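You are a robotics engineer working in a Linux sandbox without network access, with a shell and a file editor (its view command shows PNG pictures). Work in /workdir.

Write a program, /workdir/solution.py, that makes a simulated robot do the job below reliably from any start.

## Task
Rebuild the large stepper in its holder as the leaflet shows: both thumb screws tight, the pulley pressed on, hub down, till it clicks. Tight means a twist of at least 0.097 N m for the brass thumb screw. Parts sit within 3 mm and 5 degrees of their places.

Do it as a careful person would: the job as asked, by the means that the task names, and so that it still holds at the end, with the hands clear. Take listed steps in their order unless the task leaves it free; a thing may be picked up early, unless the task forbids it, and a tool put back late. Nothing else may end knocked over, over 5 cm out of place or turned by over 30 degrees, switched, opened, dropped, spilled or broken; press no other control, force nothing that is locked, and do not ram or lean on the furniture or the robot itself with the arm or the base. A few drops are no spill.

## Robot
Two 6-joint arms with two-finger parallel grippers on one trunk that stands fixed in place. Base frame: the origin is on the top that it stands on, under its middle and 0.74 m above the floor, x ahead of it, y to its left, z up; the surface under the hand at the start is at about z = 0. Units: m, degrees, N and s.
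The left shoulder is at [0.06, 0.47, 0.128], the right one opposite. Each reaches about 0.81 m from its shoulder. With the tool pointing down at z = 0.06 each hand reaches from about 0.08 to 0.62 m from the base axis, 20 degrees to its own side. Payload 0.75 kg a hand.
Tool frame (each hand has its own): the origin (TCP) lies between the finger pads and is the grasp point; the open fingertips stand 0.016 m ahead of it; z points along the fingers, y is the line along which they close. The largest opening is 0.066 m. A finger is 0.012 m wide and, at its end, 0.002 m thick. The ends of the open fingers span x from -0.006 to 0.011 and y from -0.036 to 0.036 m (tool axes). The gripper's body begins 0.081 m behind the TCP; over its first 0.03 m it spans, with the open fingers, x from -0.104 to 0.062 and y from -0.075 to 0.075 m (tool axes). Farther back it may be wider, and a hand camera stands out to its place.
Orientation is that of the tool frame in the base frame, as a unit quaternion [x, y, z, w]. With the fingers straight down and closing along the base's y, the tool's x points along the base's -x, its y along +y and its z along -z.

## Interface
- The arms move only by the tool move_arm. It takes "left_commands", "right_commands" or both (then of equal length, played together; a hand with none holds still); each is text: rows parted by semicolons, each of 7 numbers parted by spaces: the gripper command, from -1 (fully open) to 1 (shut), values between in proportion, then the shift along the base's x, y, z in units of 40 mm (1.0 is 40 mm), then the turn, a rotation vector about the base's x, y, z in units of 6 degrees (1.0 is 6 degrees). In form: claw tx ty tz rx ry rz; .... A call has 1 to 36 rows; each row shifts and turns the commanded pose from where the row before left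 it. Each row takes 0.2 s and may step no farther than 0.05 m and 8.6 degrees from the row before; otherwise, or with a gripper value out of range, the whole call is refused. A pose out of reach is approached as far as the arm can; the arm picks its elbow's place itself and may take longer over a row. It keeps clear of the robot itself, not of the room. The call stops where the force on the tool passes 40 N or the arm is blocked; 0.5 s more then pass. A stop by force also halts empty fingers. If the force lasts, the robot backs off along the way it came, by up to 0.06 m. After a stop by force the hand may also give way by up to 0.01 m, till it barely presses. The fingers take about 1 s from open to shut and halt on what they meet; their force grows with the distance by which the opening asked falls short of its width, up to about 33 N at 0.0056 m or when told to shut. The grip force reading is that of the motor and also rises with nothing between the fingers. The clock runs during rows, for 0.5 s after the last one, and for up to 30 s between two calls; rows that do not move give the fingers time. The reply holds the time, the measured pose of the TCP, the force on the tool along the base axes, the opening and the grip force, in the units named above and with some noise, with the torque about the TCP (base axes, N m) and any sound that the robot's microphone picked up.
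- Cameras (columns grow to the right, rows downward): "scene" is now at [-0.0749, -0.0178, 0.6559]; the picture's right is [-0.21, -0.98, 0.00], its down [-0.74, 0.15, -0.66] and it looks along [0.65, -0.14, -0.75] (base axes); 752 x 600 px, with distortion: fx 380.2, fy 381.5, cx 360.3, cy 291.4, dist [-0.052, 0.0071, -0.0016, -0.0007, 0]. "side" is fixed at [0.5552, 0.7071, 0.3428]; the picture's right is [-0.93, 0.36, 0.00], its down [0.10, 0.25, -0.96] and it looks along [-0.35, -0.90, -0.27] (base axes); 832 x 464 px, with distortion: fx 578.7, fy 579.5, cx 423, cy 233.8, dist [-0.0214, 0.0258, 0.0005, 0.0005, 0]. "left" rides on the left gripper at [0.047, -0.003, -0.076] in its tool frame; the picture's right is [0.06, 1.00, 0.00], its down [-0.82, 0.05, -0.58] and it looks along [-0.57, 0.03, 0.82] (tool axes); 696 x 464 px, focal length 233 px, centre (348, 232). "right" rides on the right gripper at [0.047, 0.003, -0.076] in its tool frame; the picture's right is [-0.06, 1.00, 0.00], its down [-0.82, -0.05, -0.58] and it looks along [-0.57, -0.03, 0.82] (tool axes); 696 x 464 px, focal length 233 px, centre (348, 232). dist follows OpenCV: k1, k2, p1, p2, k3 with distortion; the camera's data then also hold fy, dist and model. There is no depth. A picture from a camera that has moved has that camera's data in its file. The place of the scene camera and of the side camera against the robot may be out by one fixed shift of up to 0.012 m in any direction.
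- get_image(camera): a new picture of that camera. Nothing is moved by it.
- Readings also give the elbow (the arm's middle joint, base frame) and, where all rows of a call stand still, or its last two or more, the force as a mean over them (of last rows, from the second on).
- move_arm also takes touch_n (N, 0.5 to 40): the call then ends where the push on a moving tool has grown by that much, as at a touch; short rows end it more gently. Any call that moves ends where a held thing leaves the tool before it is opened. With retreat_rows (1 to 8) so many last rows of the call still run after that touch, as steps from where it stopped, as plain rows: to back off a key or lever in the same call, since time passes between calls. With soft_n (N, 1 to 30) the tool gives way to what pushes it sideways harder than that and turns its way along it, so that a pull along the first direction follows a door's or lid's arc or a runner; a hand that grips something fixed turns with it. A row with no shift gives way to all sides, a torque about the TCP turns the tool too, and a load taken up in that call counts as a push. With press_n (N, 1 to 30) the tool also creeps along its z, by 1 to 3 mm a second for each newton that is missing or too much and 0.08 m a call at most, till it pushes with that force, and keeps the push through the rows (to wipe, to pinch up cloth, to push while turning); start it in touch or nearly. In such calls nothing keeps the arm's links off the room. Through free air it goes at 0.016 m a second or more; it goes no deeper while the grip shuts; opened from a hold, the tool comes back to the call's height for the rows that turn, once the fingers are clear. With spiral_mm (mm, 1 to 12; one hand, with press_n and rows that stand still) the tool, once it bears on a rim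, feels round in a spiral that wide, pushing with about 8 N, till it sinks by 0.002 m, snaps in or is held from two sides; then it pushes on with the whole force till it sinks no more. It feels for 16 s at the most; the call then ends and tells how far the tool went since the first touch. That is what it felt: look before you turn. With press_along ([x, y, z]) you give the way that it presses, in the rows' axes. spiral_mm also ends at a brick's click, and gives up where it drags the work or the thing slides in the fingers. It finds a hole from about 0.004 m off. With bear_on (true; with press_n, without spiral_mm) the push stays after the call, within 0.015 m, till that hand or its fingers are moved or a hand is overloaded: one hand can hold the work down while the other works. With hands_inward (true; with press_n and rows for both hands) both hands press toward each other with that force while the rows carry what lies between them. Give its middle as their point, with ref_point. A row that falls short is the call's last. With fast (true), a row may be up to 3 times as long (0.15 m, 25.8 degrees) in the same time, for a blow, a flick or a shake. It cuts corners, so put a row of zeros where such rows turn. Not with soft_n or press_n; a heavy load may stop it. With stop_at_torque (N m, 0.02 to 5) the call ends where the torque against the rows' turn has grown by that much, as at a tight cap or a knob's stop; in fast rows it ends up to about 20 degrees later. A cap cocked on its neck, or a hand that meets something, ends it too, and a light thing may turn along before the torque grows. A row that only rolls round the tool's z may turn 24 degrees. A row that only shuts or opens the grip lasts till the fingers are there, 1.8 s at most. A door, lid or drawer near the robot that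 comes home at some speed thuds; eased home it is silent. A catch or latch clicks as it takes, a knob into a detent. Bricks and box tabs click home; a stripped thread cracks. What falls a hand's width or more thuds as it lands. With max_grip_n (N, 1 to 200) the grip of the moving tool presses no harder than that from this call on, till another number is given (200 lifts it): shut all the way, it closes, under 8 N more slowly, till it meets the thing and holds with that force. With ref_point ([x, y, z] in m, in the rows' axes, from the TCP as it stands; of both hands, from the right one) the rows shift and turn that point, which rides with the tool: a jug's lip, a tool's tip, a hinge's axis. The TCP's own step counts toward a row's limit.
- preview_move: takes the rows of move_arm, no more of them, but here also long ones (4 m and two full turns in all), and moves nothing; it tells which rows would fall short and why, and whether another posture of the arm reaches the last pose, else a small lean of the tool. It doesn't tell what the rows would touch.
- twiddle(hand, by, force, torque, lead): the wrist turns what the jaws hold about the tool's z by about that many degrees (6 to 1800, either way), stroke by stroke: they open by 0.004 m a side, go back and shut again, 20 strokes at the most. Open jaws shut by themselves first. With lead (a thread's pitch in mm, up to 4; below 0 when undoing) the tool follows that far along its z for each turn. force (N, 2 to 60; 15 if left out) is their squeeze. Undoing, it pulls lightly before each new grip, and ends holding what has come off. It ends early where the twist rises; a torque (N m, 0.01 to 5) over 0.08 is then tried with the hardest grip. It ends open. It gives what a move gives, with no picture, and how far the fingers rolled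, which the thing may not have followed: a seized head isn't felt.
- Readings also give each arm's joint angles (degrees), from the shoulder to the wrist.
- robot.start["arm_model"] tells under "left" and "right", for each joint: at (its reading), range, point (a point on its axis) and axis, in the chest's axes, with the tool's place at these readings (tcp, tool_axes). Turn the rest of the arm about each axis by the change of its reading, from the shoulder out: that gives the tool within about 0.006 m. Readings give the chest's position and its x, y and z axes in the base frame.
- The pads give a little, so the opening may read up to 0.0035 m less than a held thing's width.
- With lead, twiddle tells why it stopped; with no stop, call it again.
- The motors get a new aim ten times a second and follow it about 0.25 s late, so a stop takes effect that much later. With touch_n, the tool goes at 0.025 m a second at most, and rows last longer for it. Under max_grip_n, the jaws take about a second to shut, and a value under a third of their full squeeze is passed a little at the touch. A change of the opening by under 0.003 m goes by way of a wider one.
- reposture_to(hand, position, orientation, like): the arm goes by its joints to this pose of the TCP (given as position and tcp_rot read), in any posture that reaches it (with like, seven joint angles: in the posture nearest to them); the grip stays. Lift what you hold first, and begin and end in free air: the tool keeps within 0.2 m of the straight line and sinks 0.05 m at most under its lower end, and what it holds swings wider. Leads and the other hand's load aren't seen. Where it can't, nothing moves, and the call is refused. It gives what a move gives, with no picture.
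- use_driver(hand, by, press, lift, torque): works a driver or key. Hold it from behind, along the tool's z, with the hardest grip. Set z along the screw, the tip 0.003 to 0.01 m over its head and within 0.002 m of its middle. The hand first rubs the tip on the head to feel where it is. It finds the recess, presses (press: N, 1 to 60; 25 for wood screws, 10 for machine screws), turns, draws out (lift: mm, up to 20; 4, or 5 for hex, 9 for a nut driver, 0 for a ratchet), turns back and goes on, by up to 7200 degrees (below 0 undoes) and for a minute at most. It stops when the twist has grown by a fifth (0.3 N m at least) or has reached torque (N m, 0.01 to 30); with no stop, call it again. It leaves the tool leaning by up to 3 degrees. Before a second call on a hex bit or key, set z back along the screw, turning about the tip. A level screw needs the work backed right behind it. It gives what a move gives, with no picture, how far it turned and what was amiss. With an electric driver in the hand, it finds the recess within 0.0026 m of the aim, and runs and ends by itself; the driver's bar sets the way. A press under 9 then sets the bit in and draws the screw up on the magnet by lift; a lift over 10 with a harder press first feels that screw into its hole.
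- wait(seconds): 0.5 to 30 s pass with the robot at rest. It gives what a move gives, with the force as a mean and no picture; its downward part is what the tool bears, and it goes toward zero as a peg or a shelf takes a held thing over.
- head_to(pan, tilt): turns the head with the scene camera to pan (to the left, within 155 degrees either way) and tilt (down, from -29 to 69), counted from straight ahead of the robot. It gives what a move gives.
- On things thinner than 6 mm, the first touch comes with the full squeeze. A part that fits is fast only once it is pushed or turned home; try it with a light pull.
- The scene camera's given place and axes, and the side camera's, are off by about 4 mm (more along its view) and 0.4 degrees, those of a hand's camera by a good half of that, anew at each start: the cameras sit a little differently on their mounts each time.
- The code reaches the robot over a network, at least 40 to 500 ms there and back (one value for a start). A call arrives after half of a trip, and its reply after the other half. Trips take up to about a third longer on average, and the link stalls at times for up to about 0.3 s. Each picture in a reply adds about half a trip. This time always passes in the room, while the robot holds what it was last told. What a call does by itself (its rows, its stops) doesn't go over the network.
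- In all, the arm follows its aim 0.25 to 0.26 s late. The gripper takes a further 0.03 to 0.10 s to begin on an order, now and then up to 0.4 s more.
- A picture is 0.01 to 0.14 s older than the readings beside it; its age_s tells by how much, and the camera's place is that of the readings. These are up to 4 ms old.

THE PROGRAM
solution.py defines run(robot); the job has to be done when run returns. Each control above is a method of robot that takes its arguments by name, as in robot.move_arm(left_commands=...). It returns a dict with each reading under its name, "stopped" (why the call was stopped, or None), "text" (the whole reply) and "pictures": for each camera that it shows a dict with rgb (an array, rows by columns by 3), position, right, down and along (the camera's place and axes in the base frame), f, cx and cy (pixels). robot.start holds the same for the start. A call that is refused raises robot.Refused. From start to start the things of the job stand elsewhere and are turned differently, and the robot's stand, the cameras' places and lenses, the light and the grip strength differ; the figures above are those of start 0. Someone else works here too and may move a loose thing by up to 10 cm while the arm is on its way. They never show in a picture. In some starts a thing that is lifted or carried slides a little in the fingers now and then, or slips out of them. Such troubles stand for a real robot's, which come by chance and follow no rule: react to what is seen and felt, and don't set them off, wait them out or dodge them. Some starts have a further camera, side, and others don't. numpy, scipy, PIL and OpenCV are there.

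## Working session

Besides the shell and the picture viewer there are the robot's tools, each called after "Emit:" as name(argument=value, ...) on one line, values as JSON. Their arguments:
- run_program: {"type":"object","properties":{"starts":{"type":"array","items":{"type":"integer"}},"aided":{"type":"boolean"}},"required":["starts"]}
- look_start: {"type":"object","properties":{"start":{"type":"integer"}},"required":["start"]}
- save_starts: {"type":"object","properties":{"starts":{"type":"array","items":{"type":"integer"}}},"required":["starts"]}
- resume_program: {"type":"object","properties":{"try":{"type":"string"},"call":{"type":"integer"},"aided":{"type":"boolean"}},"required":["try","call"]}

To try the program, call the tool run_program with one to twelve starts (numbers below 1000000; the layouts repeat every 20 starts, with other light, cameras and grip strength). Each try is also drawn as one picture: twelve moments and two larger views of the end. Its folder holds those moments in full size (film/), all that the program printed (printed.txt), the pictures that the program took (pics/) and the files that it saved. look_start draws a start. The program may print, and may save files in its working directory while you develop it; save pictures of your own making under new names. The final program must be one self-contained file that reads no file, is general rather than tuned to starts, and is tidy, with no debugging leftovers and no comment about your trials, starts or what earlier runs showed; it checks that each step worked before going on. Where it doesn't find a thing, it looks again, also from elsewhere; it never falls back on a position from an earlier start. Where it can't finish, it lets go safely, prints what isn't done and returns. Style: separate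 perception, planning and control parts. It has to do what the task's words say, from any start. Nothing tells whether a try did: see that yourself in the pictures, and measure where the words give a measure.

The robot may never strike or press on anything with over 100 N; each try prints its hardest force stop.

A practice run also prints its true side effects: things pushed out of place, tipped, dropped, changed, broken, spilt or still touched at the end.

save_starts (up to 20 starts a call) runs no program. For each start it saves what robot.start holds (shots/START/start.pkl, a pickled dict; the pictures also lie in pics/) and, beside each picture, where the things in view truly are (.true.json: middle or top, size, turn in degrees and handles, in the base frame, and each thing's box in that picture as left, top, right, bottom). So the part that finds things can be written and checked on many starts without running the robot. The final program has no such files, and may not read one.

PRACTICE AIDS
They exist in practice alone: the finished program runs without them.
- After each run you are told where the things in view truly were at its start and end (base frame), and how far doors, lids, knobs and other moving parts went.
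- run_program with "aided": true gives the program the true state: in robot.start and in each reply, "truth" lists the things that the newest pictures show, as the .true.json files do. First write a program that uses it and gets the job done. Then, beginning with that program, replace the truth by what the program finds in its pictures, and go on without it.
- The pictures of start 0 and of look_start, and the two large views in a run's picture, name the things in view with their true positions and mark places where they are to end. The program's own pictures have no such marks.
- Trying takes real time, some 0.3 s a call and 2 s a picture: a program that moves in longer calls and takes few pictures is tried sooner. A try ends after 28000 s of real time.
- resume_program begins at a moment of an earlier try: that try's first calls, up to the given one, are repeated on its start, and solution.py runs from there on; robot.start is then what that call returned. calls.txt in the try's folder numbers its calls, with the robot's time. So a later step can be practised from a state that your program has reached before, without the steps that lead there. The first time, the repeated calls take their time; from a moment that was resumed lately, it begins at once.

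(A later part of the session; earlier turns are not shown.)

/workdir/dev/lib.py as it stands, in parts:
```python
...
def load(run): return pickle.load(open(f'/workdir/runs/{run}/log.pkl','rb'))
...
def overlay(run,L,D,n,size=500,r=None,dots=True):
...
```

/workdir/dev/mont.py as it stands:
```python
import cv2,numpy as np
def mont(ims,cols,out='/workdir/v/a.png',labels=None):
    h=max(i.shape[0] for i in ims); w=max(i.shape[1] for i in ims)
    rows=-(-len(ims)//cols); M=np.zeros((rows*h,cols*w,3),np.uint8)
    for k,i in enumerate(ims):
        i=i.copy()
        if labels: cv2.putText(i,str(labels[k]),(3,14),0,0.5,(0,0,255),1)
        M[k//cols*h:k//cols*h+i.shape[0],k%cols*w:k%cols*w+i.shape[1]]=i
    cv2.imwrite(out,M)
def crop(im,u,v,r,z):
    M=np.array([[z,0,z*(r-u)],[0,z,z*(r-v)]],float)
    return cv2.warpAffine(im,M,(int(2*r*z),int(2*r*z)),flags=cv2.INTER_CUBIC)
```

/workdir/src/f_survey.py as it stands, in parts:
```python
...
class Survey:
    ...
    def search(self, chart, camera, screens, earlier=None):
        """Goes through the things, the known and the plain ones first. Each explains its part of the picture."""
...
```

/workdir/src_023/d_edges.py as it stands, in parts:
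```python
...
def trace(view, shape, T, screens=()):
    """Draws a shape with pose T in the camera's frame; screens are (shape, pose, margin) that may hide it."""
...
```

```bash
cd /workdir && cat dev/hooks.py | head -120; cat build.py; grep -n "LOWER\|TROUBLE\|SETTLE\|PICK\|TRUE" runs/024_start510/trace.txt | cut -c1-190 | head -90
```

```text
# ---------------- dev hooks (never in the final file) ----------------
import pickle, time, traceback, functools, io, base64, zlib
np.set_printoptions(precision=2, suppress=True, linewidth=220)
U6 = np.r_[[MM]*3, [DEG]*3]
OUT = open('trace.txt', 'w'); RESUME = None
class Rec:
    def __init__(s, robot):
        s._r = robot; s.start = robot.start; s.Refused = robot.Refused; s.log = []; s.truth = {}; s.t = 0; s.dbg = []
        s._note('start', {}, robot.start)
    def _note(s, name, kw, r):
        n = len(s.log); e = dict(r); e['pictures'] = {}
        for c, p in r['pictures'].items():
            e['pictures'][c] = {k: v for k, v in p.items() if k != 'rgb'}
            if SAVE: cv2.imwrite('im%03d_%s.png' % (n, c), np.asarray(p['rgb'])[..., ::-1])
        e['call'] = name; e['kw'] = kw; s.log.append(e); s.t = r.get('t', s.t)
        if r.get('truth'):
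            s.truth = {}
            for t in r['truth']: s.truth.setdefault(t['name'], []).append(t)
        if r.get('stopped'): say('STOP', r['stopped'][:250])
        extra = [l for l in r.get('text', '').split('\n') if l and not l.startswith(('t:', 'left', 'right', 'chest', 'head', 'truth', 'stopped'))]
        extra += [l for l in r.get('text', '').split('\n') if l.startswith(('left ', 'right ')) and 'joints allow' not in l]
        if extra and name != 'get_image' and name != 'start': say('TEXT', extra)
    def __getattr__(s, name):
        if name.startswith('__'): raise AttributeError(name)
        def f(**kw):
            r = getattr(s._r, name)(**kw); s._note(name, kw, r); return r
        return f
REC = None; SAVE = True; JOB = None
def say(*a): print('[%3d %4.0f]' % ((len(REC.log) - 1, REC.t) if REC else (0, 0)), *a, flush=True, file=OUT)
def hook(cls, name, before=None, after=None):
    if not hasattr(cls, name): return
    f = getattr(cls, name)
    @functools.wraps(f)
    def g(*a, **k):
        if before: before(*a, **k)
        r = f(*a, **k)
        if after: after(r, *a, **k)
        return r
    setattr(cls, name, g)
def off_seat(thing, T):
    rel = inverse(JOB.seat(thing)) @ T; y = yaw_of(rel)
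    return to_twist(rel @ turn(-Z * (np.round(y / np.pi) * np.pi if thing.kind.symmetry else y))) / U6
def _acc(eyes, hand, thing, fit):
    seen = hand.camera().inverse() @ thing.estimate()
    rel = ''
    try:
        e = off_seat(thing, hand.camera().T @ fit.T)
        if np.linalg.norm(e[:2]) < 20: rel = ' seat%s' % np.round(e, 1)
    except Exception: pass
    if fit.visible > 0: say('   %s %-13s sup %.2f vis %3.0f sur %.1f %s d%s%s' % (hand.name[0], thing.kind.name, fit.support, fit.visible, fit.surprise, 'ok ' if merit(fit) >= Eyes.CONVINCING else 'meh' if merit(fit) >= Eyes.PASSABLE and fit.visible > 40 else 'BAD', np.round(to_twist(inverse(seen.T) @ fit.T) / U6, 1), rel))
    REC.dbg.append(dict(n=len(REC.log) - 1, cam=hand.name, kind=thing.kind.name, T=fit.T, prior=seen.T, cov=eyes.belief.covariance(seen), sup=fit.support, tool=inverse(hand.camera().T) @ hand.T, opening=hand.opening,
                        others=[(o.kind.name, inverse(hand.camera().T) @ o.T) for o in eyes.things if o.found and o is not thing]))
hook(Eyes, 'accept', before=_acc)
def _sent(r, arm, *a, **k):
    say(' move %s pos %s lag %s F %s open %.1f' % (arm.hand.name[0], np.round(arm.hand.T[:3, 3] * 1e3, 1), (arm.linkage.solve(arm.aim) - arm.hand.angles) / DEG, arm.reading('contact_force'), arm.hand.opening * 1e3))
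hook(Arm, 'send', after=_sent)
def _followed(r, arm, targets, still=1, **k):
    step = still * MM; G = arm.hand.pose_for(targets[-1]); T = arm.hand.T; b = unit((G[:3, 3] - arm.linkage.shoulder) * [1, 1, 0]); d = (carry(T, Z * .017) - carry(G, Z * .017)) / MM
    say('  miss %s step %.0f free %d rad %.1f tan %.1f z %.1f turn %.2f' % (arm.hand.name[0], step / MM, k.get('free', True), d @ b, d @ np.cross(Z, b), d[2], np.linalg.norm(rotation_vector(T @ inverse(G))) / DEG))
hook(Arm, 'follow_angles', after=_followed)
hook(Arm, 'roll', after=lambda r, arm, angle, *a, **k: say('ROLL %.0f twist %.3f lag %s pos %s open %.1f grip %.1f F %s' % (angle / DEG, -float(arm.reading('wrist_torque') @ arm.hand.T[:3, 2]), (arm.linkage.solve(arm.aim) - arm.hand.angles) / DEG, np.round(arm.hand.T[:3, 3] * 1e3, 1), arm.hand.opening * 1e3, arm.reading('grasp_force'), arm.reading('contact_force'))))
def _pick(job, thing, p):
    say('PICK', thing.kind.name, p.hand.name, 'at', np.round(thing.T[:3, 3] * 1e3), 'tilt %.0f slant %.0f/%.0f cost %.2f' % (tilt_of(thing.T) / DEG, slant(thing.T @ p.grip.T) / DEG, slant(p.grip.T) / DEG, p.cost), np.round(p.hand.angles_for(thing.T @ p.grip.T) / DEG))
hook(Bench, 'pick', before=_pick)
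hook(Survey, 'take', after=lambda r, sv, thing, found, camera: say('SURVEY', thing.kind.name, np.round(thing.middle * 1e3), 'tilt %.0f yaw %.0f score %.2f guises %d' % (tilt_of(thing.T) / DEG, yaw_of(thing.T) / DEG, found[0].score, len(thing.guises))))
hook(Survey, 'from_head', after=lambda r, sv, pan: say('HEAD', pan, 'leaflet', sv.leaflet and (np.round(sv.leaflet.T[:2, 3], 3), round(yaw_of(sv.leaflet.T) / DEG)), 'places', len(sv.places), 'clutter', len(sv.clutter)))
hook(Eyes, 'identify', after=lambda r, eyes, hand, thing, margin: say('IDENT', thing.kind.name, r, thing.identified, np.round(thing.middle * 1e3), 'tilt %.0f yaw %.0f' % (tilt_of(thing.T) / DEG, yaw_of(thing.T) / DEG), getattr(eyes, 'merits', '')))
hook(Job, 'firm_turn', after=lambda r, job, hand, screw, stance: say('FIRM %s free %.3f height %.1f tilt %.0f' % (np.round(r, 2).tolist(), np.median(job.free_twists[hand] or [0]), job.height(screw), stance[1] / DEG)))
hook(Bench, 'put_down', after=lambda r, job, hand, thing: say('PUT', thing.kind.name, np.round(thing.middle * 1e3), 'tilt %.1f' % (tilt_of(thing.T) / DEG)))
hook(Job, 'lower', after=lambda r, job, hand, thing, goal, *a, **k: say('LOWER', thing.kind.name, 'to', np.round(off_seat(thing, goal)[:3], 1), 'got', np.round(off_seat(thing, thing.T), 1)))
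hook(Job, 'settle', before=lambda job, thing, *a, **k: say('SETTLE', thing.kind.name, np.round(off_seat(thing, thing.T), 1)))
for _c in (Bench, Job):
    for _n in [n for n in vars(_c) if n in ('install', 'inspect', 'set_in', 'let_go', 'tighten', 'press_home', 'put_down', 'recover', 'shift', 'find', 'check_motor', 'doubt', 'wind_up', 'finish')]:
        hook(_c, _n, before=lambda *a, _n=_n, **k: say('==', _n, [x.kind.name for x in a if isinstance(x, Thing)]))
hook(Trouble, '__init__', before=lambda t, *a: say('TROUBLE', *a))
class _P(pickle.Pickler):
    def persistent_id(s, o):
        if o is REC: return 'REC'
        if o is REC.start: return 'START'
        if isinstance(o, (type, Kind)): return next((k for k, v in globals().items() if v is o), None)
class _U(pickle.Unpickler):
    def persistent_load(s, k): return REC.start if k == 'START' else globals()[k]
def _check(job, *a):
    with open('check%03d.pkl' % (len(REC.log) - 1), 'wb') as f: _P(f).dump({k: v for k, v in vars(job).items() if k != 'setbacks'})
hook(Job, 'attempt', before=_check)
_init = Job.__init__
def _new(job, robot):
    global JOB; JOB = job
    if RESUME: vars(job).update(_U(io.BytesIO(zlib.decompress(base64.b64decode(RESUME)))).load()); job.setbacks = Counter()
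    else: _init(job, robot)
Job.__init__ = _new
_run = run
def run(robot):
    global REC
    REC = Rec(robot); t0 = time.time()
    try: _run(REC)
    except Exception: say(traceback.format_exc()); print(traceback.format_exc()[-600:])
    finally:
        if SAVE: pickle.dump((REC.log, REC.dbg), open('log.pkl', 'wb'))
        for h in JOB.hands: say(h.name, 'offsets', JOB.belief.values[h.name, 'offsets'] / DEG, 'slack', JOB.arms[h].slack.state[6:] / DEG)
        print('END left %d twists %s calls %d robot %.0f s real %.0f s cpu %.0f s' % (len(JOB.steps_left()), np.round(list(JOB.twists.values()), 3).tolist(), len(REC.log), REC.t, time.time() - t0, time.process_time()))
import sys,glob,base64,zlib
mode=sys.argv[1] if len(sys.argv)>1 else 'dev'
parts=[open(f).read() for f in sorted(glob.glob('/workdir/src/*.py'))]
if mode!='final': parts=[p.replace('        best = int(np.argmax(merits))\n','        best = int(np.argmax(merits)); self.merits = merits\n') for p in parts]; parts.append(open('/workdir/dev/hooks.py').read())
for f in sys.argv[2:]: parts.append('\nRESUME=%r\n'%base64.b64encode(zlib.compress(open(f,'rb').read())).decode() if f.endswith('.pkl') else open(f).read())
open('/workdir/solution.py','w').write(''.join(parts)); compile(''.join(parts),'s','exec'); print('built',mode,sum(p.count('\n') for p in parts),'lines')
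31:[ 12   30]    TRUE [([200.0, 195.0, 9.0], 0)]
32:[ 12   30] PICK rear end cap left at [201. 187.   1.] tilt 0 slant 15/15 cost 1.70 [-64.  16. 113.   3.  67.  -4.]
58:[ 28   57] LOWER rear end cap to [-0.3 -0.1 -1.2] got [-0.2 -0.3  1.  -0.1 -0.5  0.1]
63:[ 30   59] LOWER rear end cap to [-0.  -0.1 -5. ] got [-0.2 -0.5  0.8 -0.2 -0.1  0. ]
71:[ 34   64] SETTLE rear end cap [-0.4 -0.4  0.8  0.6  0.5 -0.1]
78:[ 36   71]    TRUE [([434.0, 326.0, 29.0], 0)]
79:[ 36   71] PICK stator left at [436. 322.   9.] tilt 0 slant 0/0 cost 0.06 [-22.  17. 103.   4.  60.   4.]
108:[ 51   95] LOWER stator to [-0.  -0.1 -3.5] got [-0.1 -0.8  0.7 -0.2  0.2 -0.1]
117:[ 55  100] SETTLE stator [-0.1 -0.7  0.7  0.   0.5  0. ]
142:[ 64  121]    TRUE [([179.0, -156.0, 16.0], 90)]
144:[ 64  121] PICK rotor right at [ 224. -159.   14.] tilt 88 slant 33/55 cost 1.79 [ 87.  11. 128. -45.  51. -62.]
173:[ 83  164]    TRUE [([308.0, -168.0, 52.0], 0)]
180:[ 85  171]    TRUE [([308.0, -168.0, 52.0], 0)]
181:[ 85  171] PICK rotor right at [ 311. -171.    8.] tilt 0 slant 10/10 cost 0.11 [ 51.   6. 112.  -3.  53.  11.]
216:[102  193] LOWER rotor to [ 0.1 -0.1 41. ] got [ 0.5 -0.2 40.6 -0.3 -0.1  0. ]
223:[104  196] LOWER rotor to [-0.   0.  34.6] got [-0.2 -0.3 32.9  0.1  0.  -0. ]
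230:[106  198] LOWER rotor to [ 0.1  0.1 24.6] got [ 0.2  0.7 26.9  0.3 -0.2  0. ]
237:[108  201] LOWER rotor to [ 0.   0.2 10.9] got [-0.4 -0.5  9.4 -0.   0.2  0. ]
244:[110  204] LOWER rotor to [ 0. -0.  1.] got [-0.   0.2  1.7  0.4 -0.  -0. ]
251:[112  206] LOWER rotor to [-0. -0. -5.] got [ 0.3  0.9 -1.4  0.3  0.  -0. ]
252:[112  206] SETTLE rotor [ 0.3  0.9 -1.4  0.3  0.  -0. ]
262:[116  212] SETTLE rotor [0.1 0.1 0.1 0.1 0.  0. ]
271:[119  221]    TRUE [([468.0, 64.0, 10.0], 0)]
272:[119  221] PICK front end cap left at [472.  62.   1.] tilt 0 slant 20/20 cost 0.53 [-51.  42.  67.  20.  58. -52.]
286:[129  243] TROUBLE X dropped the front end cap
312:[138  264]    TRUE [([263.0, 97.0, 18.0], 21)]
313:[138  264] PICK front end cap left at [267.  90.   9.] tilt 20 slant 20/0 cost 0.51 [-57.  14. 114. -15.  36.  44.]
348:[155  292] LOWER front end cap to [-0.  -0.2 34.5] got [-1.5 -0.6 33.5  0.2 -0.1 -0. ]
356:[157  295] LOWER front end cap to [-0.   0.1 16. ] got [-1.3 -0.  15.3  0.1  0.  -0.3]
364:[159  298] LOWER front end cap to [-0.1  0.   6. ] got [-0.2  0.7  4.6  0.3 -0.4  0.2]
372:[161  300] LOWER front end cap to [ 0.  -0.1 -3.5] got [-0.1  0.1  1.6 -0.  -0.2  0. ]
387:[165  304] LOWER front end cap to [-0.   0.2 -3.5] got [-0.2  0.6  1.7 -0.  -0.1 -0.2]
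401:[169  308] LOWER front end cap to [-0.  -0.2 -3.5] got [-0.  -0.2  1.5 -0.2 -0.1  0.3]
416:[173  312] LOWER front end cap to [ 0.2  0.3 -3.5] got [ 0.1  0.1  1.5  0.  -0.1  0.4]
438:[179  318] LOWER front end cap to [-0.7 -0.3 -3.5] got [-0.2  0.1  1.9  0.  -0.1 -0.1]
460:[185  324] LOWER front end cap to [ 0.6 -0.6 -3.5] got [ 0.3 -0.7  2.1 -0.  -0.4  0.3]
475:[189  328] LOWER front end cap to [-0.3  0.9 -3.5] got [-0.3  0.3  1.9 -0.  -0.3 -0.2]
497:[195  334] LOWER front end cap to [-0.8 -0.8 -3.5] got [-0.4 -0.2  2.3 -0.3  0.1 -0. ]
498:[195  334] TROUBLE the front end cap doesn't go in
536:[207  358] LOWER front end cap to [-0.   0.1 34.5] got [ 0.7  0.4 34.2  0.3 -0.6 -0.2]
544:[209  361] LOWER front end cap to [-0.  -0.1 16. ] got [-0.  -0.7 17.  -0.  -0.6 -0.1]
552:[211  364] LOWER front end cap to [0.  0.1 6. ] got [-0.7  0.   5.7  0.1 -0.1 -0.2]
560:[213  366] LOWER front end cap to [ 0.  -0.1 -3.5] got [-0.3  0.1  1.6  0.3  0.  -0.2]
575:[217  370] LOWER front end cap to [ 0.1  0.  -3.5] got [ 0.1 -0.   1.8 -0.3 -0.4 -0.1]
590:[221  374] LOWER front end cap to [ 0.1 -0.5 -3.5] got [-0.2  0.2  1.7  0.1 -0.2 -0.2]
605:[225  378] LOWER front end cap to [ 0.4  0.2 -3.5] got [-0.2  0.5  1.8  0.1 -0.2 -0.3]
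620:[229  382] LOWER front end cap to [-0.6 -0.5 -3.5] got [-0.2  0.1  2.  -0.1 -0.2 -0.2]
635:[233  386] LOWER front end cap to [ 0.5 -0.6 -3.5] got [ 0.2 -0.2  2.  -0.1 -0.3  0.1]
650:[237  390] LOWER front end cap to [-0.3  0.6 -3.5] got [-0.3  0.1  1.8 -0.1 -0.1 -0.4]
665:[241  394] LOWER front end cap to [-0.6 -0.8 -3.5] got [-0.3 -0.4  2.2 -0.7 -0.1 -0.4]
666:[241  394] TROUBLE the front end cap doesn't go in
694:[254  418]    TRUE [([202.0, 191.0, 10.0], 0)]
708:[258  427]    TRUE [([202.0, 191.0, 10.0], 0)]
709:[258  427] PICK front end cap left at [205. 187.   1.] tilt 0 slant 0/0 cost 0.28 [-64.   7. 124.   4.  50.  -4.]
741:[273  450] LOWER front end cap to [ 0.   0.  34.5] got [ 0.3 -0.3 35.4  0.1 -0.2  0.1]
749:[275  453] LOWER front end cap to [-0.1 -0.  16. ] got [ 0.2 -0.6 15.8 -0.2 -0.3 -0.1]
757:[277  456] LOWER front end cap to [ 0.  -0.1  6. ] got [-0.3  0.4  6.1 -0.  -0.5  0. ]
765:[279  458] LOWER front end cap to [ 0.   0.  -3.5] got [-0.2  0.4  2.  -0.1 -0.3 -0.2]
780:[283  462] LOWER front end cap to [-0.   0.1 -3.5] got [-0.1 -0.   2.  -0.2 -0.3 -0.2]
795:[287  466] LOWER front end cap to [-0.  -0.3 -3.5] got [-0.   0.   2.3 -0.4 -0.3  0.1]
810:[291  470] LOWER front end cap to [ 0.3  0.6 -3.5] got [-0.1 -0.2  1.8 -0.5 -0.3  0. ]
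825:[295  474] LOWER front end cap to [-0.7 -0.  -3.5] got [-0.1  0.   1.5 -0.5 -0.1 -0.2]
840:[299  478] LOWER front end cap to [ 0.6 -0.2 -3.5] got [ 0.5  0.1  1.5 -0.2 -0.3  0.1]
855:[303  482] LOWER front end cap to [-0.3  0.6 -3.5] got [-0.2  0.2  1.   0.   0.1 -0.1]
863:[305  484] LOWER front end cap to [-0.1 -0.2 -5. ] got [-0.2 -0.1  1.5 -0.2  0.1 -0.2]
874:[309  490] SETTLE front end cap [-0.1 -0.3  1.4  0.1  0.6 -0.1]
883:[312  498]    TRUE [([420.0, -183.0, 49.0], 0), ([360.0, -187.0, 49.0], 0)]
884:[312  498] PICK thumb screw right at [ 364. -191.   10.] tilt 0 slant 20/20 cost 0.36 [ 44.   4. 114.  -2.  43.   4.]
898:[322  513] TROUBLE X dropped the thumb screw
924:[331  532]    TRUE [([420.0, -184.0, 49.0], 0), ([349.0, -38.0, 5.0], 85)]
926:[331  532] TROUBLE no hand can take the thumb screw
937:[334  540] TROUBLE no hand can take the thumb screw
944:[335  540] TROUBLE no hand can take the thumb screw
951:[336  540] TROUBLE no hand can take the thumb screw
958:[337  540] TROUBLE no hand can take the thumb screw
965:[338  540] TROUBLE no hand can take the thumb screw
```

```bash
cd /workdir && sed -n 340,404p runs/024_start510/trace.txt | cut -c1-170; sed -n 856,880p runs/024_start510/trace.txt | cut -c1-170; cat dev/lib.py dev/lastpic.py
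```

```text
[153  290]    l rear end cap  sup 0.73 vis  10 sur 0.3 BAD d[-0.1  0.  -0.   0.   0.   0. ] seat[-0.6 -0.5  0.2 -0.   0.   0.1]
[153  290]    l holder        sup 0.92 vis  76 sur 0.9 ok  d[-0.3  0.  -0.1 -0.   0.1  0. ]
[154  292]  move l pos [272.8  25.6 123.8] lag [ 0.05 -0.82  0.12 -0.13 -0.12  0.15] F [-0.4 -0.7  1.1] open 56.1
[154  292]   miss l step 1 free 0 rad -0.3 tan -1.7 z -0.9 turn 0.16
[155  292]    l front end cap sup 0.81 vis 174 sur 0.7 ok  d[-0.1  0.  -0.1 -0.1 -0.  -0.1] seat[-1.5 -0.2 33.5  0.1 -0.1 -0.2]
[155  292]    l stator        sup 0.77 vis  37 sur 1.0 ok  d[-0.   0.6  0.1 -0.   0.  -0.1] seat[-0.2  0.2  0.2 -0.1  0.1 -0.1]
[155  292]    l rear end cap  sup 0.85 vis  10 sur 0.2 BAD d[ 0.1  0.   0.   0.  -0.  -0. ] seat[-0.5 -0.5  0.2 -0.  -0.   0.1]
[155  292]    l holder        sup 0.91 vis  76 sur 1.2 ok  d[-0.1 -0.5 -0.1 -0.1  0.   0.1]
[155  292] LOWER front end cap to [-0.  -0.2 34.5] got [-1.5 -0.6 33.5  0.2 -0.1 -0. ]
[156  295]  move l pos [273.3  26.1 105.8] lag [-0.1  -0.86  0.28  0.06 -0.29  0.27] F [-0.4 -1.5  1.7] open 56.1
[156  295]   miss l step 1 free 0 rad -0.3 tan -1.1 z -0.4 turn 0.20
[157  295]    l front end cap sup 0.81 vis 170 sur 0.5 ok  d[-0.   0.  -0.  -0.1 -0.  -0.1] seat[-1.2 -0.3 15.4  0.1  0.2  0. ]
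[157  295]    l rotor         sup 0.81 vis  13 sur 0.5 BAD d[ 0.1 -0.2  0.1  0.1  0.   0. ] seat[ 0.2 -0.1  0.1 -0.1  0.1 -0. ]
[157  295]    l stator        sup 0.73 vis  27 sur 1.1 ok  d[ 0.1 -0.2  0.1 -0.1  0.2  0.4] seat[-0.1 -0.6  0.2 -0.1  0.2  0.3]
[157  295]    l rear end cap  sup 0.88 vis  10 sur 0.5 BAD d[ 0.1  0.   0.   0.  -0.  -0.1] seat[-0.3 -0.4  0.2 -0.  -0.   0.1]
[157  295]    l holder        sup 0.90 vis  76 sur 0.2 ok  d[ 0.  -0.1 -0.  -0.   0.  -0. ]
[157  295] LOWER front end cap to [-0.   0.1 16. ] got [-1.3 -0.  15.3  0.1  0.  -0.3]
[158  298]  move l pos [274.1  26.8  94.7] lag [-0.37 -0.87  0.08  0.08 -0.12 -0.39] F [ 0.3  2.8 -0.3] open 56.1
[158  298]   miss l step 1 free 0 rad -0.6 tan 0.1 z -1.5 turn 0.14
[159  298]    l front end cap sup 0.81 vis 166 sur 0.5 ok  d[ 0.   0.   0.  -0.1 -0.1  0. ] seat[-0.1  0.6  4.8  0.4 -0.2  0. ]
[159  298]    l rotor         sup 0.69 vis  25 sur 0.6 ok  d[ 0.2  0.   0.1  0.1  0.1 -0. ] seat[ 0.3  0.1  0.1 -0.1  0.2 -0. ]
[159  298]    l stator        sup 0.84 vis  26 sur 1.0 ok  d[-0.1 -0.  -0.   0.   0.2 -0.2] seat[-0.3 -0.4  0.1 -0.1  0.3 -0.1]
[159  298]    l rear end cap  sup 0.86 vis  10 sur 0.7 BAD d[ 0.2  0.1 -0.   0.  -0.  -0.1] seat[-0.3 -0.3  0.2 -0.  -0.   0. ]
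[159  298]    l holder        sup 0.82 vis  82 sur 0.4 ok  d[-0.  -0.1  0.2 -0.   0.   0. ]
[159  298] LOWER front end cap to [-0.1  0.   6. ] got [-0.2  0.7  4.6  0.3 -0.4  0.2]
[160  300]  move l pos [274.3  26.6  91.4] lag [-0.35 -0.33  0.37 -0.04 -0.53  0.39] F [ 1.6 -3.7 10.9] open 56.1
[160  300]   miss l step 1 free 0 rad -0.3 tan 0.2 z 4.6 turn 0.41
[161  300]    l front end cap sup 0.81 vis 165 sur 1.2 ok  d[ 0.1 -0.   0.  -0.1 -0.5 -0. ] seat[-0.2  0.2  1.5  0.  -0.1  0.2]
[161  300]    l rotor         sup 0.72 vis  43 sur 0.4 ok  d[ 0.1  0.2 -0.1  0.1  0.  -0. ] seat[ 0.1  0.3 -0.1 -0.1  0.1  0. ]
[161  300]    l stator        sup 0.88 vis  26 sur 0.6 ok  d[-0.1 -0.   0.  -0.   0.   0.2] seat[-0.3 -0.4  0.1 -0.1  0.1  0.2]
[161  300]    l rear end cap  sup 0.88 vis  10 sur 0.9 BAD d[ 0.2  0.1  0.   0.  -0.1 -0.1] seat[-0.3 -0.3  0.2 -0.  -0.   0.1]
[161  300]    l holder        sup 0.80 vis  88 sur 0.4 ok  d[ 0.  -0.  -0.1 -0.   0.1 -0. ]
[161  300] LOWER front end cap to [ 0.  -0.1 -3.5] got [-0.1  0.1  1.6 -0.  -0.2  0. ]
[162  302]  move l pos [273.3  27.6  95.8] lag [-0.33 -2.16 -1.09  0.01  0.16 -0.11] F [-0.3 -0.1 -5. ] open 56.1
[162  302]   miss l step 1 free 1 rad -1.6 tan -0.4 z -2.0 turn 0.18
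[163  302]    l front end cap sup 0.81 vis 165 sur 0.6 ok  d[ 0.  -0.  -0.  -0.1 -0.1 -0. ] seat[-1.1  1.2  5.7  0.3  0.  -0. ]
[163  302]    l rotor         sup 0.64 vis  25 sur 2.9 ok  d[-0.4  0.6 -0.3 -0.2 -0.2 -0.1] seat[-0.4  0.8 -0.3 -0.3 -0.1  0. ]
[163  302]    l stator        sup 0.86 vis  27 sur 0.3 ok  d[ 0.   0.  -0.  -0.   0.1  0. ] seat[-0.2 -0.4  0.1 -0.1  0.1  0.2]
[163  302]    l rear end cap  sup 0.77 vis  11 sur 1.2 BAD d[ 0.3 -0.1  0.  -0.  -0.1 -0.1] seat[-0.3 -0.3  0.2 -0.1 -0.1  0.1]
[163  302]    l holder        sup 0.81 vis  82 sur 1.4 ok  d[ 0.2 -0.4 -0.  -0.1 -0.   0. ]
[164  304]  move l pos [274.   26.7  92.1] lag [-0.36 -0.5   0.63  0.09 -0.99 -0.32] F [-0.7  3.6  6.5] open 56.1
[164  304]   miss l step 1 free 0 rad -0.2 tan -0.0 z 5.4 turn 0.08
[165  304]    l front end cap sup 0.81 vis 165 sur 0.6 ok  d[ 0.  -0.  -0.  -0.  -0.2  0. ] seat[ 0.1  0.4  2.  -0.  -0.   0. ]
[165  304]    l rotor         sup 0.67 vis  46 sur 1.3 ok  d[ 0.4 -0.1  0.1  0.1  0.1 -0. ] seat[ 0.5  0.   0.1 -0.   0.1 -0. ]
[165  304]    l stator        sup 0.86 vis  28 sur 0.8 ok  d[-0.2 -0.2  0.1 -0.   0.   0.2] seat[-0.3 -0.6  0.2 -0.1  0.1  0.3]
[165  304]    l rear end cap  sup 0.82 vis  11 sur 1.3 BAD d[ 0.3 -0.  -0.  -0.  -0.1 -0.1] seat[-0.2 -0.3  0.2 -0.1 -0.1  0.1]
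[165  304]    l holder        sup 0.81 vis  82 sur 1.0 ok  d[ 0.1  0.3  0.1  0.  -0.  -0. ]
[165  304] LOWER front end cap to [-0.   0.2 -3.5] got [-0.2  0.6  1.7 -0.  -0.1 -0.2]
[166  306]  move l pos [274.2  26.2  97.4] lag [-0.32 -1.6  -0.73 -0.16 -0.18 -0.03] F [-1.4  4.2 -3.3] open 56.1
[166  306]   miss l step 1 free 1 rad -0.6 tan -0.0 z -0.4 turn 0.35
[167  306]    l front end cap sup 0.79 vis 166 sur 0.3 ok  d[-0. -0. -0. -0. -0. -0.] seat[0.2 0.  7.3 0.2 0.  0.2]
[167  306]    l rotor         sup 0.64 vis  23 sur 0.2 ok  d[ 0. -0.  0.  0.  0. -0.] seat[ 0.1  0.1 -0.  -0.1  0.1  0. ]
[167  306]    l stator        sup 0.88 vis  28 sur 0.7 ok  d[-0.   0.1 -0.   0.   0.1 -0.1] seat[-0.2 -0.3  0.1 -0.1  0.2  0.1]
[167  306]    l rear end cap  sup 0.85 vis  10 sur 1.1 BAD d[ 0.3  0.1 -0.   0.  -0.1 -0.1] seat[-0.4 -0.3  0.2 -0.  -0.1  0.1]
[167  306]    l holder        sup 0.89 vis  76 sur 0.3 ok  d[ 0.1  0.  -0.1  0.  -0.   0. ]
[168  308]  move l pos [274.5  25.7  92.1] lag [-0.38 -0.54  0.65 -0.04 -0.97  0.4 ] F [ 1.8 -2.7 11.8] open 56.1
[168  308]   miss l step 1 free 0 rad 0.2 tan 0.0 z 5.3 turn 0.36
[169  308]    l front end cap sup 0.80 vis 164 sur 0.4 ok  d[ 0.  -0.   0.  -0.  -0.1 -0. ] seat[-0.  -0.8  1.6 -0.1 -0.   0.2]
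[169  308]    l rotor         sup 0.69 vis  42 sur 2.2 ok  d[ 0.2 -0.8  0.   0.2  0.1 -0.1] seat[ 0.3 -0.6  0.   0.1  0.1 -0. ]
[169  308]    l stator        sup 0.85 vis  27 sur 0.6 ok  d[-0.2  0.   0.  -0.  -0.  -0. ] seat[-0.4 -0.4  0.1 -0.1  0.1  0.2]
[169  308]    l holder        sup 0.83 vis  90 sur 1.5 ok  d[-0.3  0.4  0.   0.1 -0.  -0. ]
[169  308] LOWER front end cap to [-0.  -0.2 -3.5] got [-0.  -0.2  1.5 -0.2 -0.1  0.3]
[170  310]  move l pos [275.1  25.9  96. ] lag [-0.4  -2.42 -0.83  0.17  0.2   0.32] F [ 0.   1.5 -5.9] open 56.1
[170  310]   miss l step 1 free 1 rad 0.5 tan 0.1 z -1.8 turn 0.29
[171  310]    l front end cap sup 0.80 vis 165 sur 0.2 ok  d[-0. -0. -0. -0.  0. -0.] seat[ 0.9 -0.1  6.   0.1 -0.1  0.2]
[304  484]  move l pos [274.9  25.3  91.1] lag [-0.29 -0.19  0.32  0.04 -0.71 -0.47] F [ 1.9 -3.6 12.3] open 56.1
[304  484]   miss l step 1 free 0 rad 0.1 tan -0.1 z 6.2 turn 0.36
[305  484]    l front end cap sup 0.82 vis 164 sur 0.4 ok  d[ 0.  -0.   0.  -0.  -0.1  0. ] seat[-0.3  0.1  1.3 -0.3  0.  -0.2]
[305  484]    l rotor         sup 0.71 vis  43 sur 1.1 ok  d[-0.1  0.4 -0.2 -0.1 -0.  -0.1] seat[-0.   0.7 -0.2  0.1  0.   0. ]
[305  484]    l stator        sup 0.83 vis  25 sur 1.3 ok  d[ 0.2 -0.1  0.  -0.  -0.3  0. ] seat[ 0.1 -0.4  0.1 -0.1 -0.4  0.2]
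[305  484]    l rear end cap  sup 0.62 vis  14 sur 1.2 BAD d[-0.3  0.  -0.   0.   0.1  0.2] seat[-0.3 -0.6  0.2 -0.   0.2 -0.2]
[305  484]    l holder        sup 0.82 vis  90 sur 1.6 ok  d[-0.2 -0.5 -0.2 -0.2  0.   0. ]
[305  484] LOWER front end cap to [-0.1 -0.2 -5. ] got [-0.2 -0.1  1.5 -0.2  0.1 -0.2]
[305  484] == let_go ['front end cap']
[306  486]  move l pos [275.2  25.2  91.3] lag [-0.31 -1.44 -0.15  0.03 -0.28 -0.13] F [ 1.1 -2.5  0.3] open 56.1
[306  486]   miss l step 0 free 1 rad 0.5 tan 0.2 z -0.0 turn 0.09
[308  490]  move l pos [275.1  23.9 124.8] lag [-0.25 -1.87 -0.9   0.04  0.16 -0.23] F [ 0.3  0.9 -3.6] open 66.0
[308  490]   miss l step 1 free 1 rad 0.6 tan -0.2 z 0.5 turn 0.28
[309  490]    l front end cap sup 0.87 vis 160 sur 0.7 ok  d[-0.2  0.3 -0.2 -0.2 -0.4  0.1] seat[-0.  -0.4  1.3  0.   0.6 -0.1]
[309  490]    l rotor         sup 0.65 vis  34 sur 0.4 ok  d[ 0.2  0.1 -0.1  0.  -0.1  0. ] seat[ 0.3  0.5 -0.2  0.2  0.  -0. ]
[309  490]    l stator        sup 0.82 vis  10 sur 0.6 BAD d[ 0.2  0.  -0.   0.  -0.1 -0.2] seat[ 0.1 -0.4  0.1 -0.1 -0.2 -0.1]
[309  490]    l rear end cap  sup 0.73 vis  18 sur 0.6 ok  d[-0.2  0.   0.   0.   0.1  0.1] seat[-0.1 -0.5  0.2 -0.   0.2 -0.3]
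[309  490]    l holder        sup 0.83 vis 105 sur 1.3 ok  d[ 0.3 -0.3  0.  -0.1 -0.3  0. ]
[309  490] SETTLE front end cap [-0.1 -0.3  1.4  0.1  0.6 -0.1]
[309  490] == install ['thumb screw']
[310  494]  move l pos [330.4 300.  252.9] lag [-0.06 -1.45 -0.33 -0.03 -0.35  0.1 ] F [-1.2 -0.4 -3. ] open 66.0
[310  494]   miss l step 2 free 1 rad 0.3 tan 0.3 z 2.9 turn 0.24
[310  494] == inspect ['thumb screw']
[311  498]  move r pos [ 385.5 -182.2  137. ] lag [ 0.22 -0.28 -0.51  0.1   0.3  -0.11] F [0.8 0.4 3.3] open 66.0
[311  498]   miss r step 2 free 1 rad -0.4 tan 0.2 z -2.3 turn 0.30
import sys,glob,pickle,json,time; sys.path.insert(0,'/workdir/dev')
for _f in sorted(glob.glob("/workdir/src/*.py")): exec(compile(open(_f).read().replace("best = int(np.argmax(merits))","best = int(np.argmax(merits)); self.merits = merits"),_f,'exec'))
from mont import *
np.set_printoptions(precision=2,suppress=True,linewidth=220)
KINDS={k.name:k for k in (HOLDER,REAR_CAP,STATOR,ROTOR,FRONT_CAP,SCREW,PULLEY)}
U6=np.r_[[MM]*3,[DEG]*3]
def load(run): return pickle.load(open(f'/workdir/runs/{run}/log.pkl','rb'))
def view_of(run,L,n,cam=None):
    cam=cam or list(L[n]['pictures'])[0]; c=dict(L[n]['pictures'][cam]); c['rgb']=cv2.imread(f'/workdir/runs/{run}/im%03d_%s.png'%(n,cam))[...,::-1]; return View(c)
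def screens_of(d):
    return [(fingers_shape(d['opening']),d['tool'],.8*MM)]+[(KINDS[k].shape,T,0.) for k,T in d['others'] if np.linalg.norm(T[:3,3]-d['T'][:3,3])<.12]
def overlay(run,L,D,n,size=500,r=None,dots=True):
    v=view_of(run,L,n); ds=[(d,trace(v,KINDS[d['kind']].shape,d['T'],screens_of(d))) for d in D if d['n']==n]
    ds=[x for x in ds if len(x[1].pixels)]
    px=np.vstack([t.pixels for d,t in ds if d['kind']!='holder' or len(ds)==1] or [np.array([[0,0],[696,464]])]); c=(px.max(0)+px.min(0))/2
    r=r or (px.max(0)-px.min(0)).max()/2+25; z=size/2/r
    im=crop((255*(v.rgb[...,::-1]/255)**0.7).astype(np.uint8),*c,r,z)
    for d,t in ds if dots else ():
        for p,w in zip(t.pixels,t.weights): cv2.circle(im,tuple(((p-c+r)*z*16).astype(int)),14,(0,255,0) if d['sup']>.55 else (0,0,255),-1,cv2.LINE_AA,4)
    return im
def rows_of(text): return np.array([[float(x) for x in r.split()] for r in text.split(';')])
def aims(L,h):
    """integrated commanded pose per call; segment number grows at each reset"""
    A=read_pose(L[0],h); seg=0
    for n,e in enumerate(L):
        t=e['kw'].get(h+'_commands'); mine=t or e['kw'].get('hand')==h
        if t:
            for r in rows_of(t): A=pose(A[:3,3]+r[1:4]*.04,(turn(r[4:]*6*DEG)@A)[:3,:3])
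        if mine:
            if e['stopped'] or not t or 'press_n' in e['kw']: A=read_pose(e,h); seg+=1
            yield n,e,A,seg
def plot(series,out='/workdir/v/a.png',cols=3,W=520,H=300):
    ims=[]
    for title,x,y,c in series:
        im=np.full((H,W,3),255,np.uint8); x,y=np.array(x,float),np.array(y,float); x0,x1,y0,y1=x.min(),x.max(),y.min(),y.max()
        for a,b,k in zip(x,y,np.broadcast_to(c,x.shape)): cv2.circle(im,(int(10+(a-x0)/(x1-x0+1e-9)*(W-20)),int(H-10-(b-y0)/(y1-y0+1e-9)*(H-30))),2,[(200,0,0),(0,0,220),(0,150,0),(0,150,200),(150,0,150),(0,0,0)][int(k)%6],-1)
        cv2.putText(im,'%s x[%.2f %.2f] y[%.2f %.2f]'%(title,x0,x1,y0,y1),(3,12),0,.45,(0,0,0),1); cv2.rectangle(im,(0,0),(W-1,H-1),(0,0,0)); ims.append(im)
    mont(ims,cols,out)
class _U(pickle.Unpickler):
    def persistent_load(s,k): return None if k in('REC','START') else globals()[k]
def job_at(run,n):
    import __main__
    for k,v in list(globals().items()):
        if isinstance(v,type): setattr(__main__,k,v)
    job=Job.__new__(Job); vars(job).update(_U(open(f'/workdir/runs/{run}/check%03d.pkl'%n,'rb')).load()); return job
from lib import *
ims=[];lab=[]
for a in sys.argv[1:]:
    run,kind,*n=a.split(':'); L,D=load(run); ds=[d for d in D if kind in d['kind'] and (not n or d['n']==int(n[0]))]; d=ds[-1]
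    v=view_of(run,L,d['n']); t=trace(v,KINDS[d['kind']].shape,d['T'],screens_of(d)); c=v.project(carry(d['T'],Z*KINDS[d['kind']].height/2*MM)); r=130; z=1.7
    im=crop((255*(v.rgb[...,::-1]/255)**0.7).astype(np.uint8),*c,r,z)
    for p in t.pixels: cv2.circle(im,tuple(((p-c+r)*z*16).astype(int)),12,(0,255,0),-1,cv2.LINE_AA,4)
    ims.append(im); lab.append('%s %d sup %.2f'%(run[-3:],d['n'],d['sup']))
mont(ims,min(4,len(ims)),labels=lab)
```

```bash
cd /workdir && echo "SETTLE heights by kind over runs 019,023,024"; for k in "rear end cap" stator "front end cap" rotor pulley; do echo -n "$k: "; grep -h "SETTLE $k" runs/019_*/trace.txt runs/024_*/trace.txt runs/017_*/trace.txt runs/023_*/trace.txt | sed 's/.*\[//; s/\]//' | awk '{printf "%s ", $3}'; echo; done
```

```text
SETTLE heights by kind over runs 019,023,024
rear end cap: 0.7 0.5 0.5 0.4 0.6 0.6 0.4 0.7 0.4 0.5 0. 0.4 0.5 1.1 0.5 0.8 0.3 0.8 0.1 1.4 0.3 0.9 0.6 0.5 0.4 0.7 0.8 0.5 0.6 0.6 0.2 0.9 0.3 0.7 
stator: 0.5 0.3 0. 0.2 0.9 0.5 0.9 0.4 0.3 0.5 0.6 0.7 0.5 0.8 0. 0.2 -0.4 0.7 -0.1 0.4 0.5 0.6 0.6 -0.1 0.1 0.2 -0.1 -0.1 0.6 0.5 -0.2 0.9 0.3 0.7 
front end cap: 0.1 0.6 0.8 -0. 0.1 0.8 0.6 1. 0.2 0.6 -0.1 -0. 0.1 0.6 0.4 1.1 1.4 0. 0.5 0.1 0.3 -0.2 0.6 0.9 0.2 0. -0.4 0.6 0.2 0.9 0.5 
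rotor: -0.6 1.3 0.5 0.4 -0.3 0.9 -0.4 -0. 1.2 1.5 0.7 1.5 0.8 1.9 0.9 -0. 0.9 0.2 0.4 0.2 0.7 0.4 -1.9 0.7 -1.1 -0. 0.6 0.1 0.5 0.1 -0. 0.1 -1.4 0.1 -1.2 0.7 -1. 1. -0.9 -0.2 1.4 0.8 1.6 -0.1 0.6 1. 0.5 1.2 -0. 0.9 0.9 2.2 
pulley: -0.9 -0.4 -0.3 -1.1 -1.1 -0.6 -0.2 -1.2 -0. -0.5 -0.4 -0.3 -1. -0.9 -2. -0.1 -0.8 
```

```bash
cd /workdir/dev && cat > t1.py <<'E'
from lib import *
run='024_start510'; L,D=load(run)
ims=[overlay(run,L,D,n,size=700,dots=d) for n in (161,309) for d in (False,True)]
mont(ims,2)
E
python t1.py
```

```text
(no output)
```

View /workdir/v/a.png

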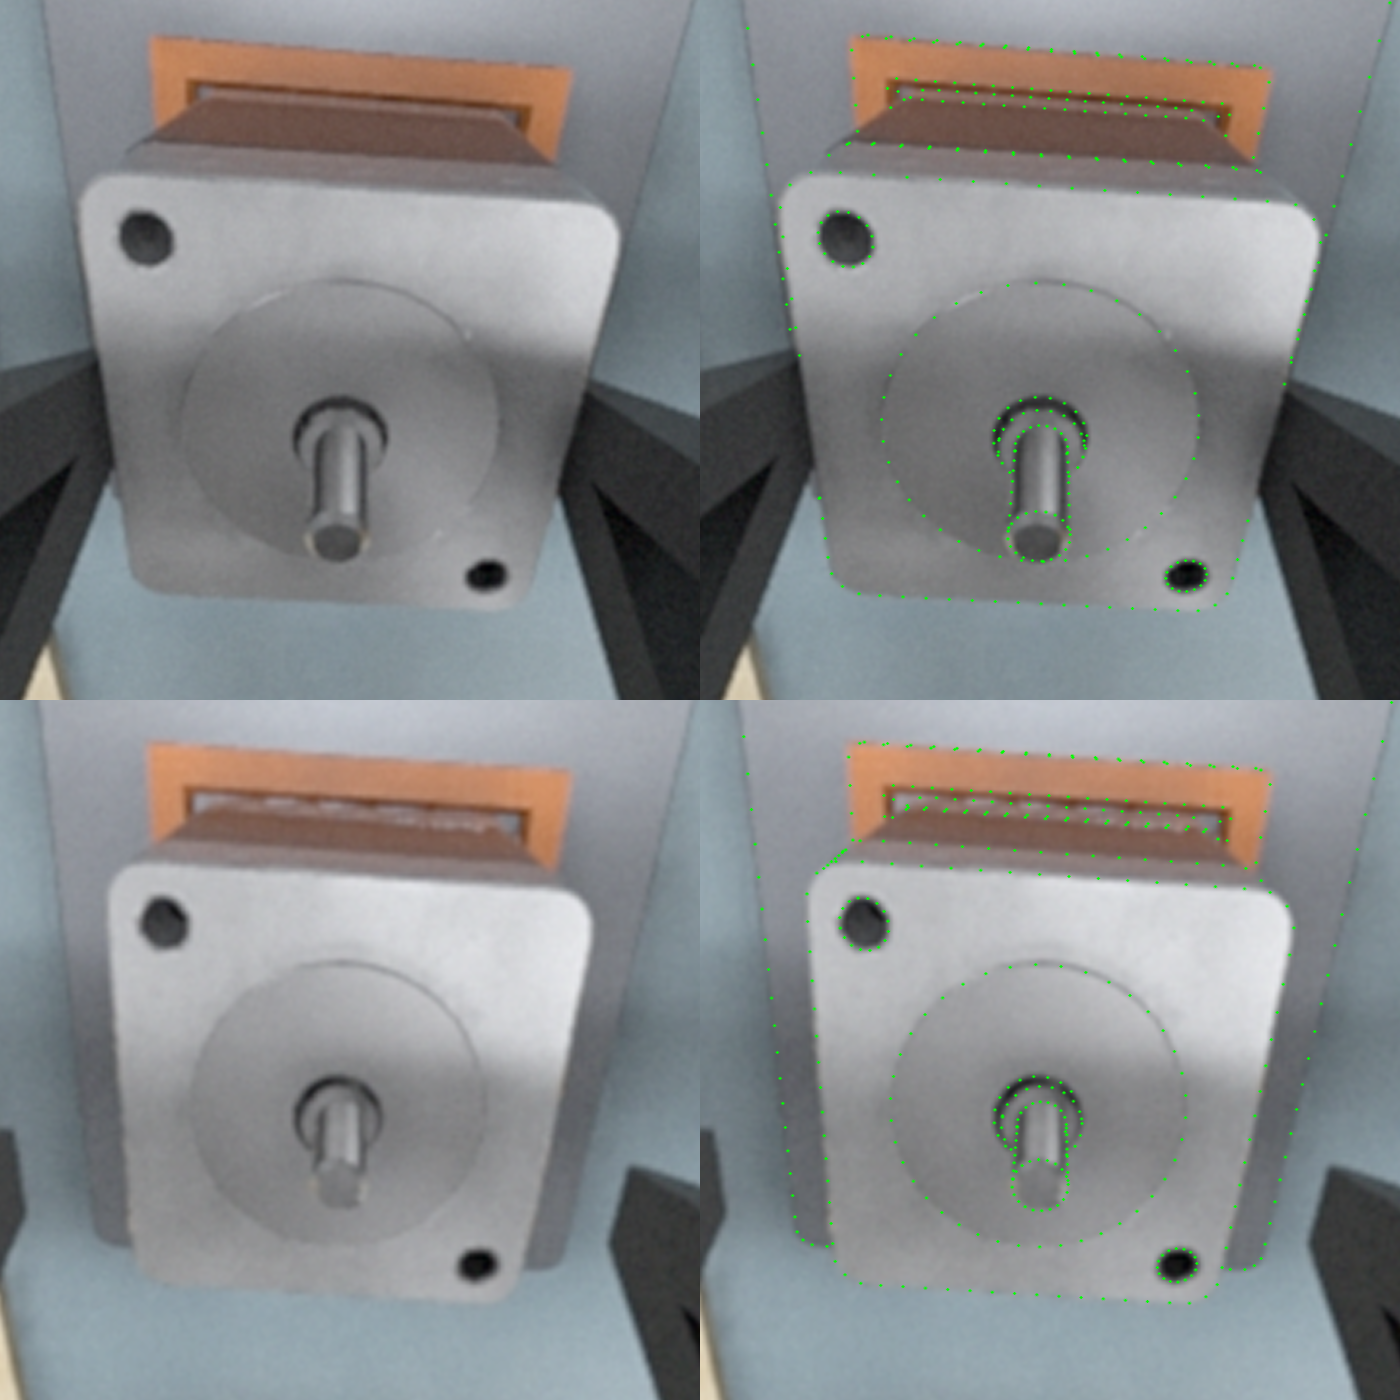

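```bash
cd /workdir && cat > dev/t2.py <<'E'
import re,glob,numpy as np
for kind,lim in (('front end cap',0),('stator',0),('rear end cap',0)):
    print(kind)
    for f in sorted(glob.glob('/workdir/runs/0[12][0-9]_*/trace.txt')):
        seq=[]
        for l in open(f):
            m=re.search(r'LOWER %s to \[(.*?)\] got \[(.*?)\]'%kind,l)
            if m:
                to=[float(x) for x in m[1].split()]; got=[float(x) for x in m[2].split()]
                if to[2]<lim: seq.append('%.1f/%.1f°/%.1f'%(got[2],np.hypot(*got[3:5]),np.hypot(*got[:2])))
            m=re.search(r'SETTLE %s \[(.*?)\]'%kind,l)
            if m and seq:
                if float(seq[0].split('/')[0])>1.25: print('  ',f.split('/')[3],' '.join(seq[:9]),'->',m[1].split()[2])
                seq=[]
E
python dev/t2.py
```

```text
front end cap
   011_start2 1.4/0.7°/1.1 1.9/1.6°/2.2 1.3/0.8°/1.9 0.8/0.9°/1.2 -> 0.6
   024_start510 1.6/0.2°/0.1 1.7/0.1°/0.6 1.5/0.2°/0.2 1.5/0.1°/0.1 1.9/0.1°/0.2 2.1/0.4°/0.8 1.9/0.3°/0.4 2.3/0.3°/0.4 1.6/0.3°/0.3 -> 1.4
stator
   010_start14 3.0/0.1°/2.9 0.6/0.1°/0.4 -> 0.4
   017_start319 3.2/1.0°/2.1 3.0/0.8°/2.1 3.0/0.7°/2.1 3.6/0.9°/3.0 3.0/0.7°/1.8 3.2/0.5°/1.4 3.3/0.5°/2.0 2.8/0.7°/1.8 0.7/0.4°/1.1 -> 0.7
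   019_start407 2.4/0.4°/2.7 -0.2/0.3°/0.5 -> 0.2
   024_start502 2.1/1.8°/0.7 2.5/0.5°/0.4 2.4/0.6°/0.5 2.5/0.6°/0.9 2.7/0.5°/0.7 3.0/0.3°/1.2 3.2/0.2°/0.7 1.2/0.6°/1.9 0.9/0.4°/2.1 -> 0.5
rear end cap
   010_start14 4.4/0.7°/1.3 3.9/0.3°/0.4 3.9/0.6°/0.7 4.3/0.7°/1.4 0.5/0.4°/0.6 -> 0.2
   011_start14 4.2/0.8°/1.0 4.0/0.8°/0.9 0.6/0.5°/0.7 -> 0.4
   011_start15 3.9/0.6°/0.2 0.5/0.6°/0.4 -> 0.6
   012_start14 4.4/2.3°/1.9 0.7/0.3°/0.4 -> 0.5
   012_start16 3.7/0.2°/0.4 4.0/0.4°/0.7 0.6/0.6°/1.0 -> 0.3
   012_start6 4.6/0.4°/1.4 4.5/0.4°/1.7 4.4/0.4°/1.3 2.5/0.2°/0.2 1.3/0.3°/0.3 1.2/0.4°/0.2 -> 0.7
   016_start314 3.7/0.6°/0.7 0.5/0.4°/0.7 -> 0.4
   017_start304 4.4/0.4°/1.3 0.7/0.2°/0.4 -> 0.4
   017_start305 4.9/0.5°/3.1 1.7/0.6°/0.4 0.4/0.6°/0.5 -> 0.7
   017_start306 1.4/0.1°/0.3 1.0/0.3°/0.5 -> 0.8
   017_start308 3.9/0.5°/0.8 0.3/0.4°/0.4 -> 0.5
   017_start309 3.4/1.9°/0.4 3.2/3.0°/1.0 4.8/1.3°/3.0 3.9/0.8°/0.6 2.8/5.7°/1.9 4.4/0.4°/0.8 2.7/0.4°/0.6 3.2/5.7°/2.8 0.4/0.8°/0.5 -> 0.6
   017_start313 3.7/1.4°/0.1 4.2/0.7°/0.8 0.7/0.5°/0.5 -> 0.9
   019_start407 3.5/0.5°/0.5 3.7/1.4°/0.5 3.8/0.5°/0.6 0.8/0.3°/0.5 -> 0.4
   019_start409 4.7/0.7°/1.1 4.9/0.7°/1.4 4.7/0.8°/1.1 5.4/0.7°/3.3 4.0/0.6°/0.9 0.7/0.5°/0.6 -> 0.6
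   019_start411 4.0/0.4°/0.6 0.5/0.2°/0.7 -> 0.4
   019_start413 4.1/1.3°/0.9 0.3/0.3°/0.5 -> 0.7
   019_start418 2.9/2.5°/0.7 -0.2/0.1°/0.2 -> 0.
   024_start501 4.2/0.6°/1.2 1.4/0.3°/0.2 0.3/0.4°/0.2 -> 0.4
   024_start505 5.3/0.4°/3.0 4.8/0.4°/2.1 0.7/0.2°/0.4 -> 0.5
   024_start506 1.3/0.4°/0.1 1.3/0.6°/0.6 -> 0.8
   024_start516 1.4/2.7°/0.3 0.3/0.3°/0.4 -> 0.3
```

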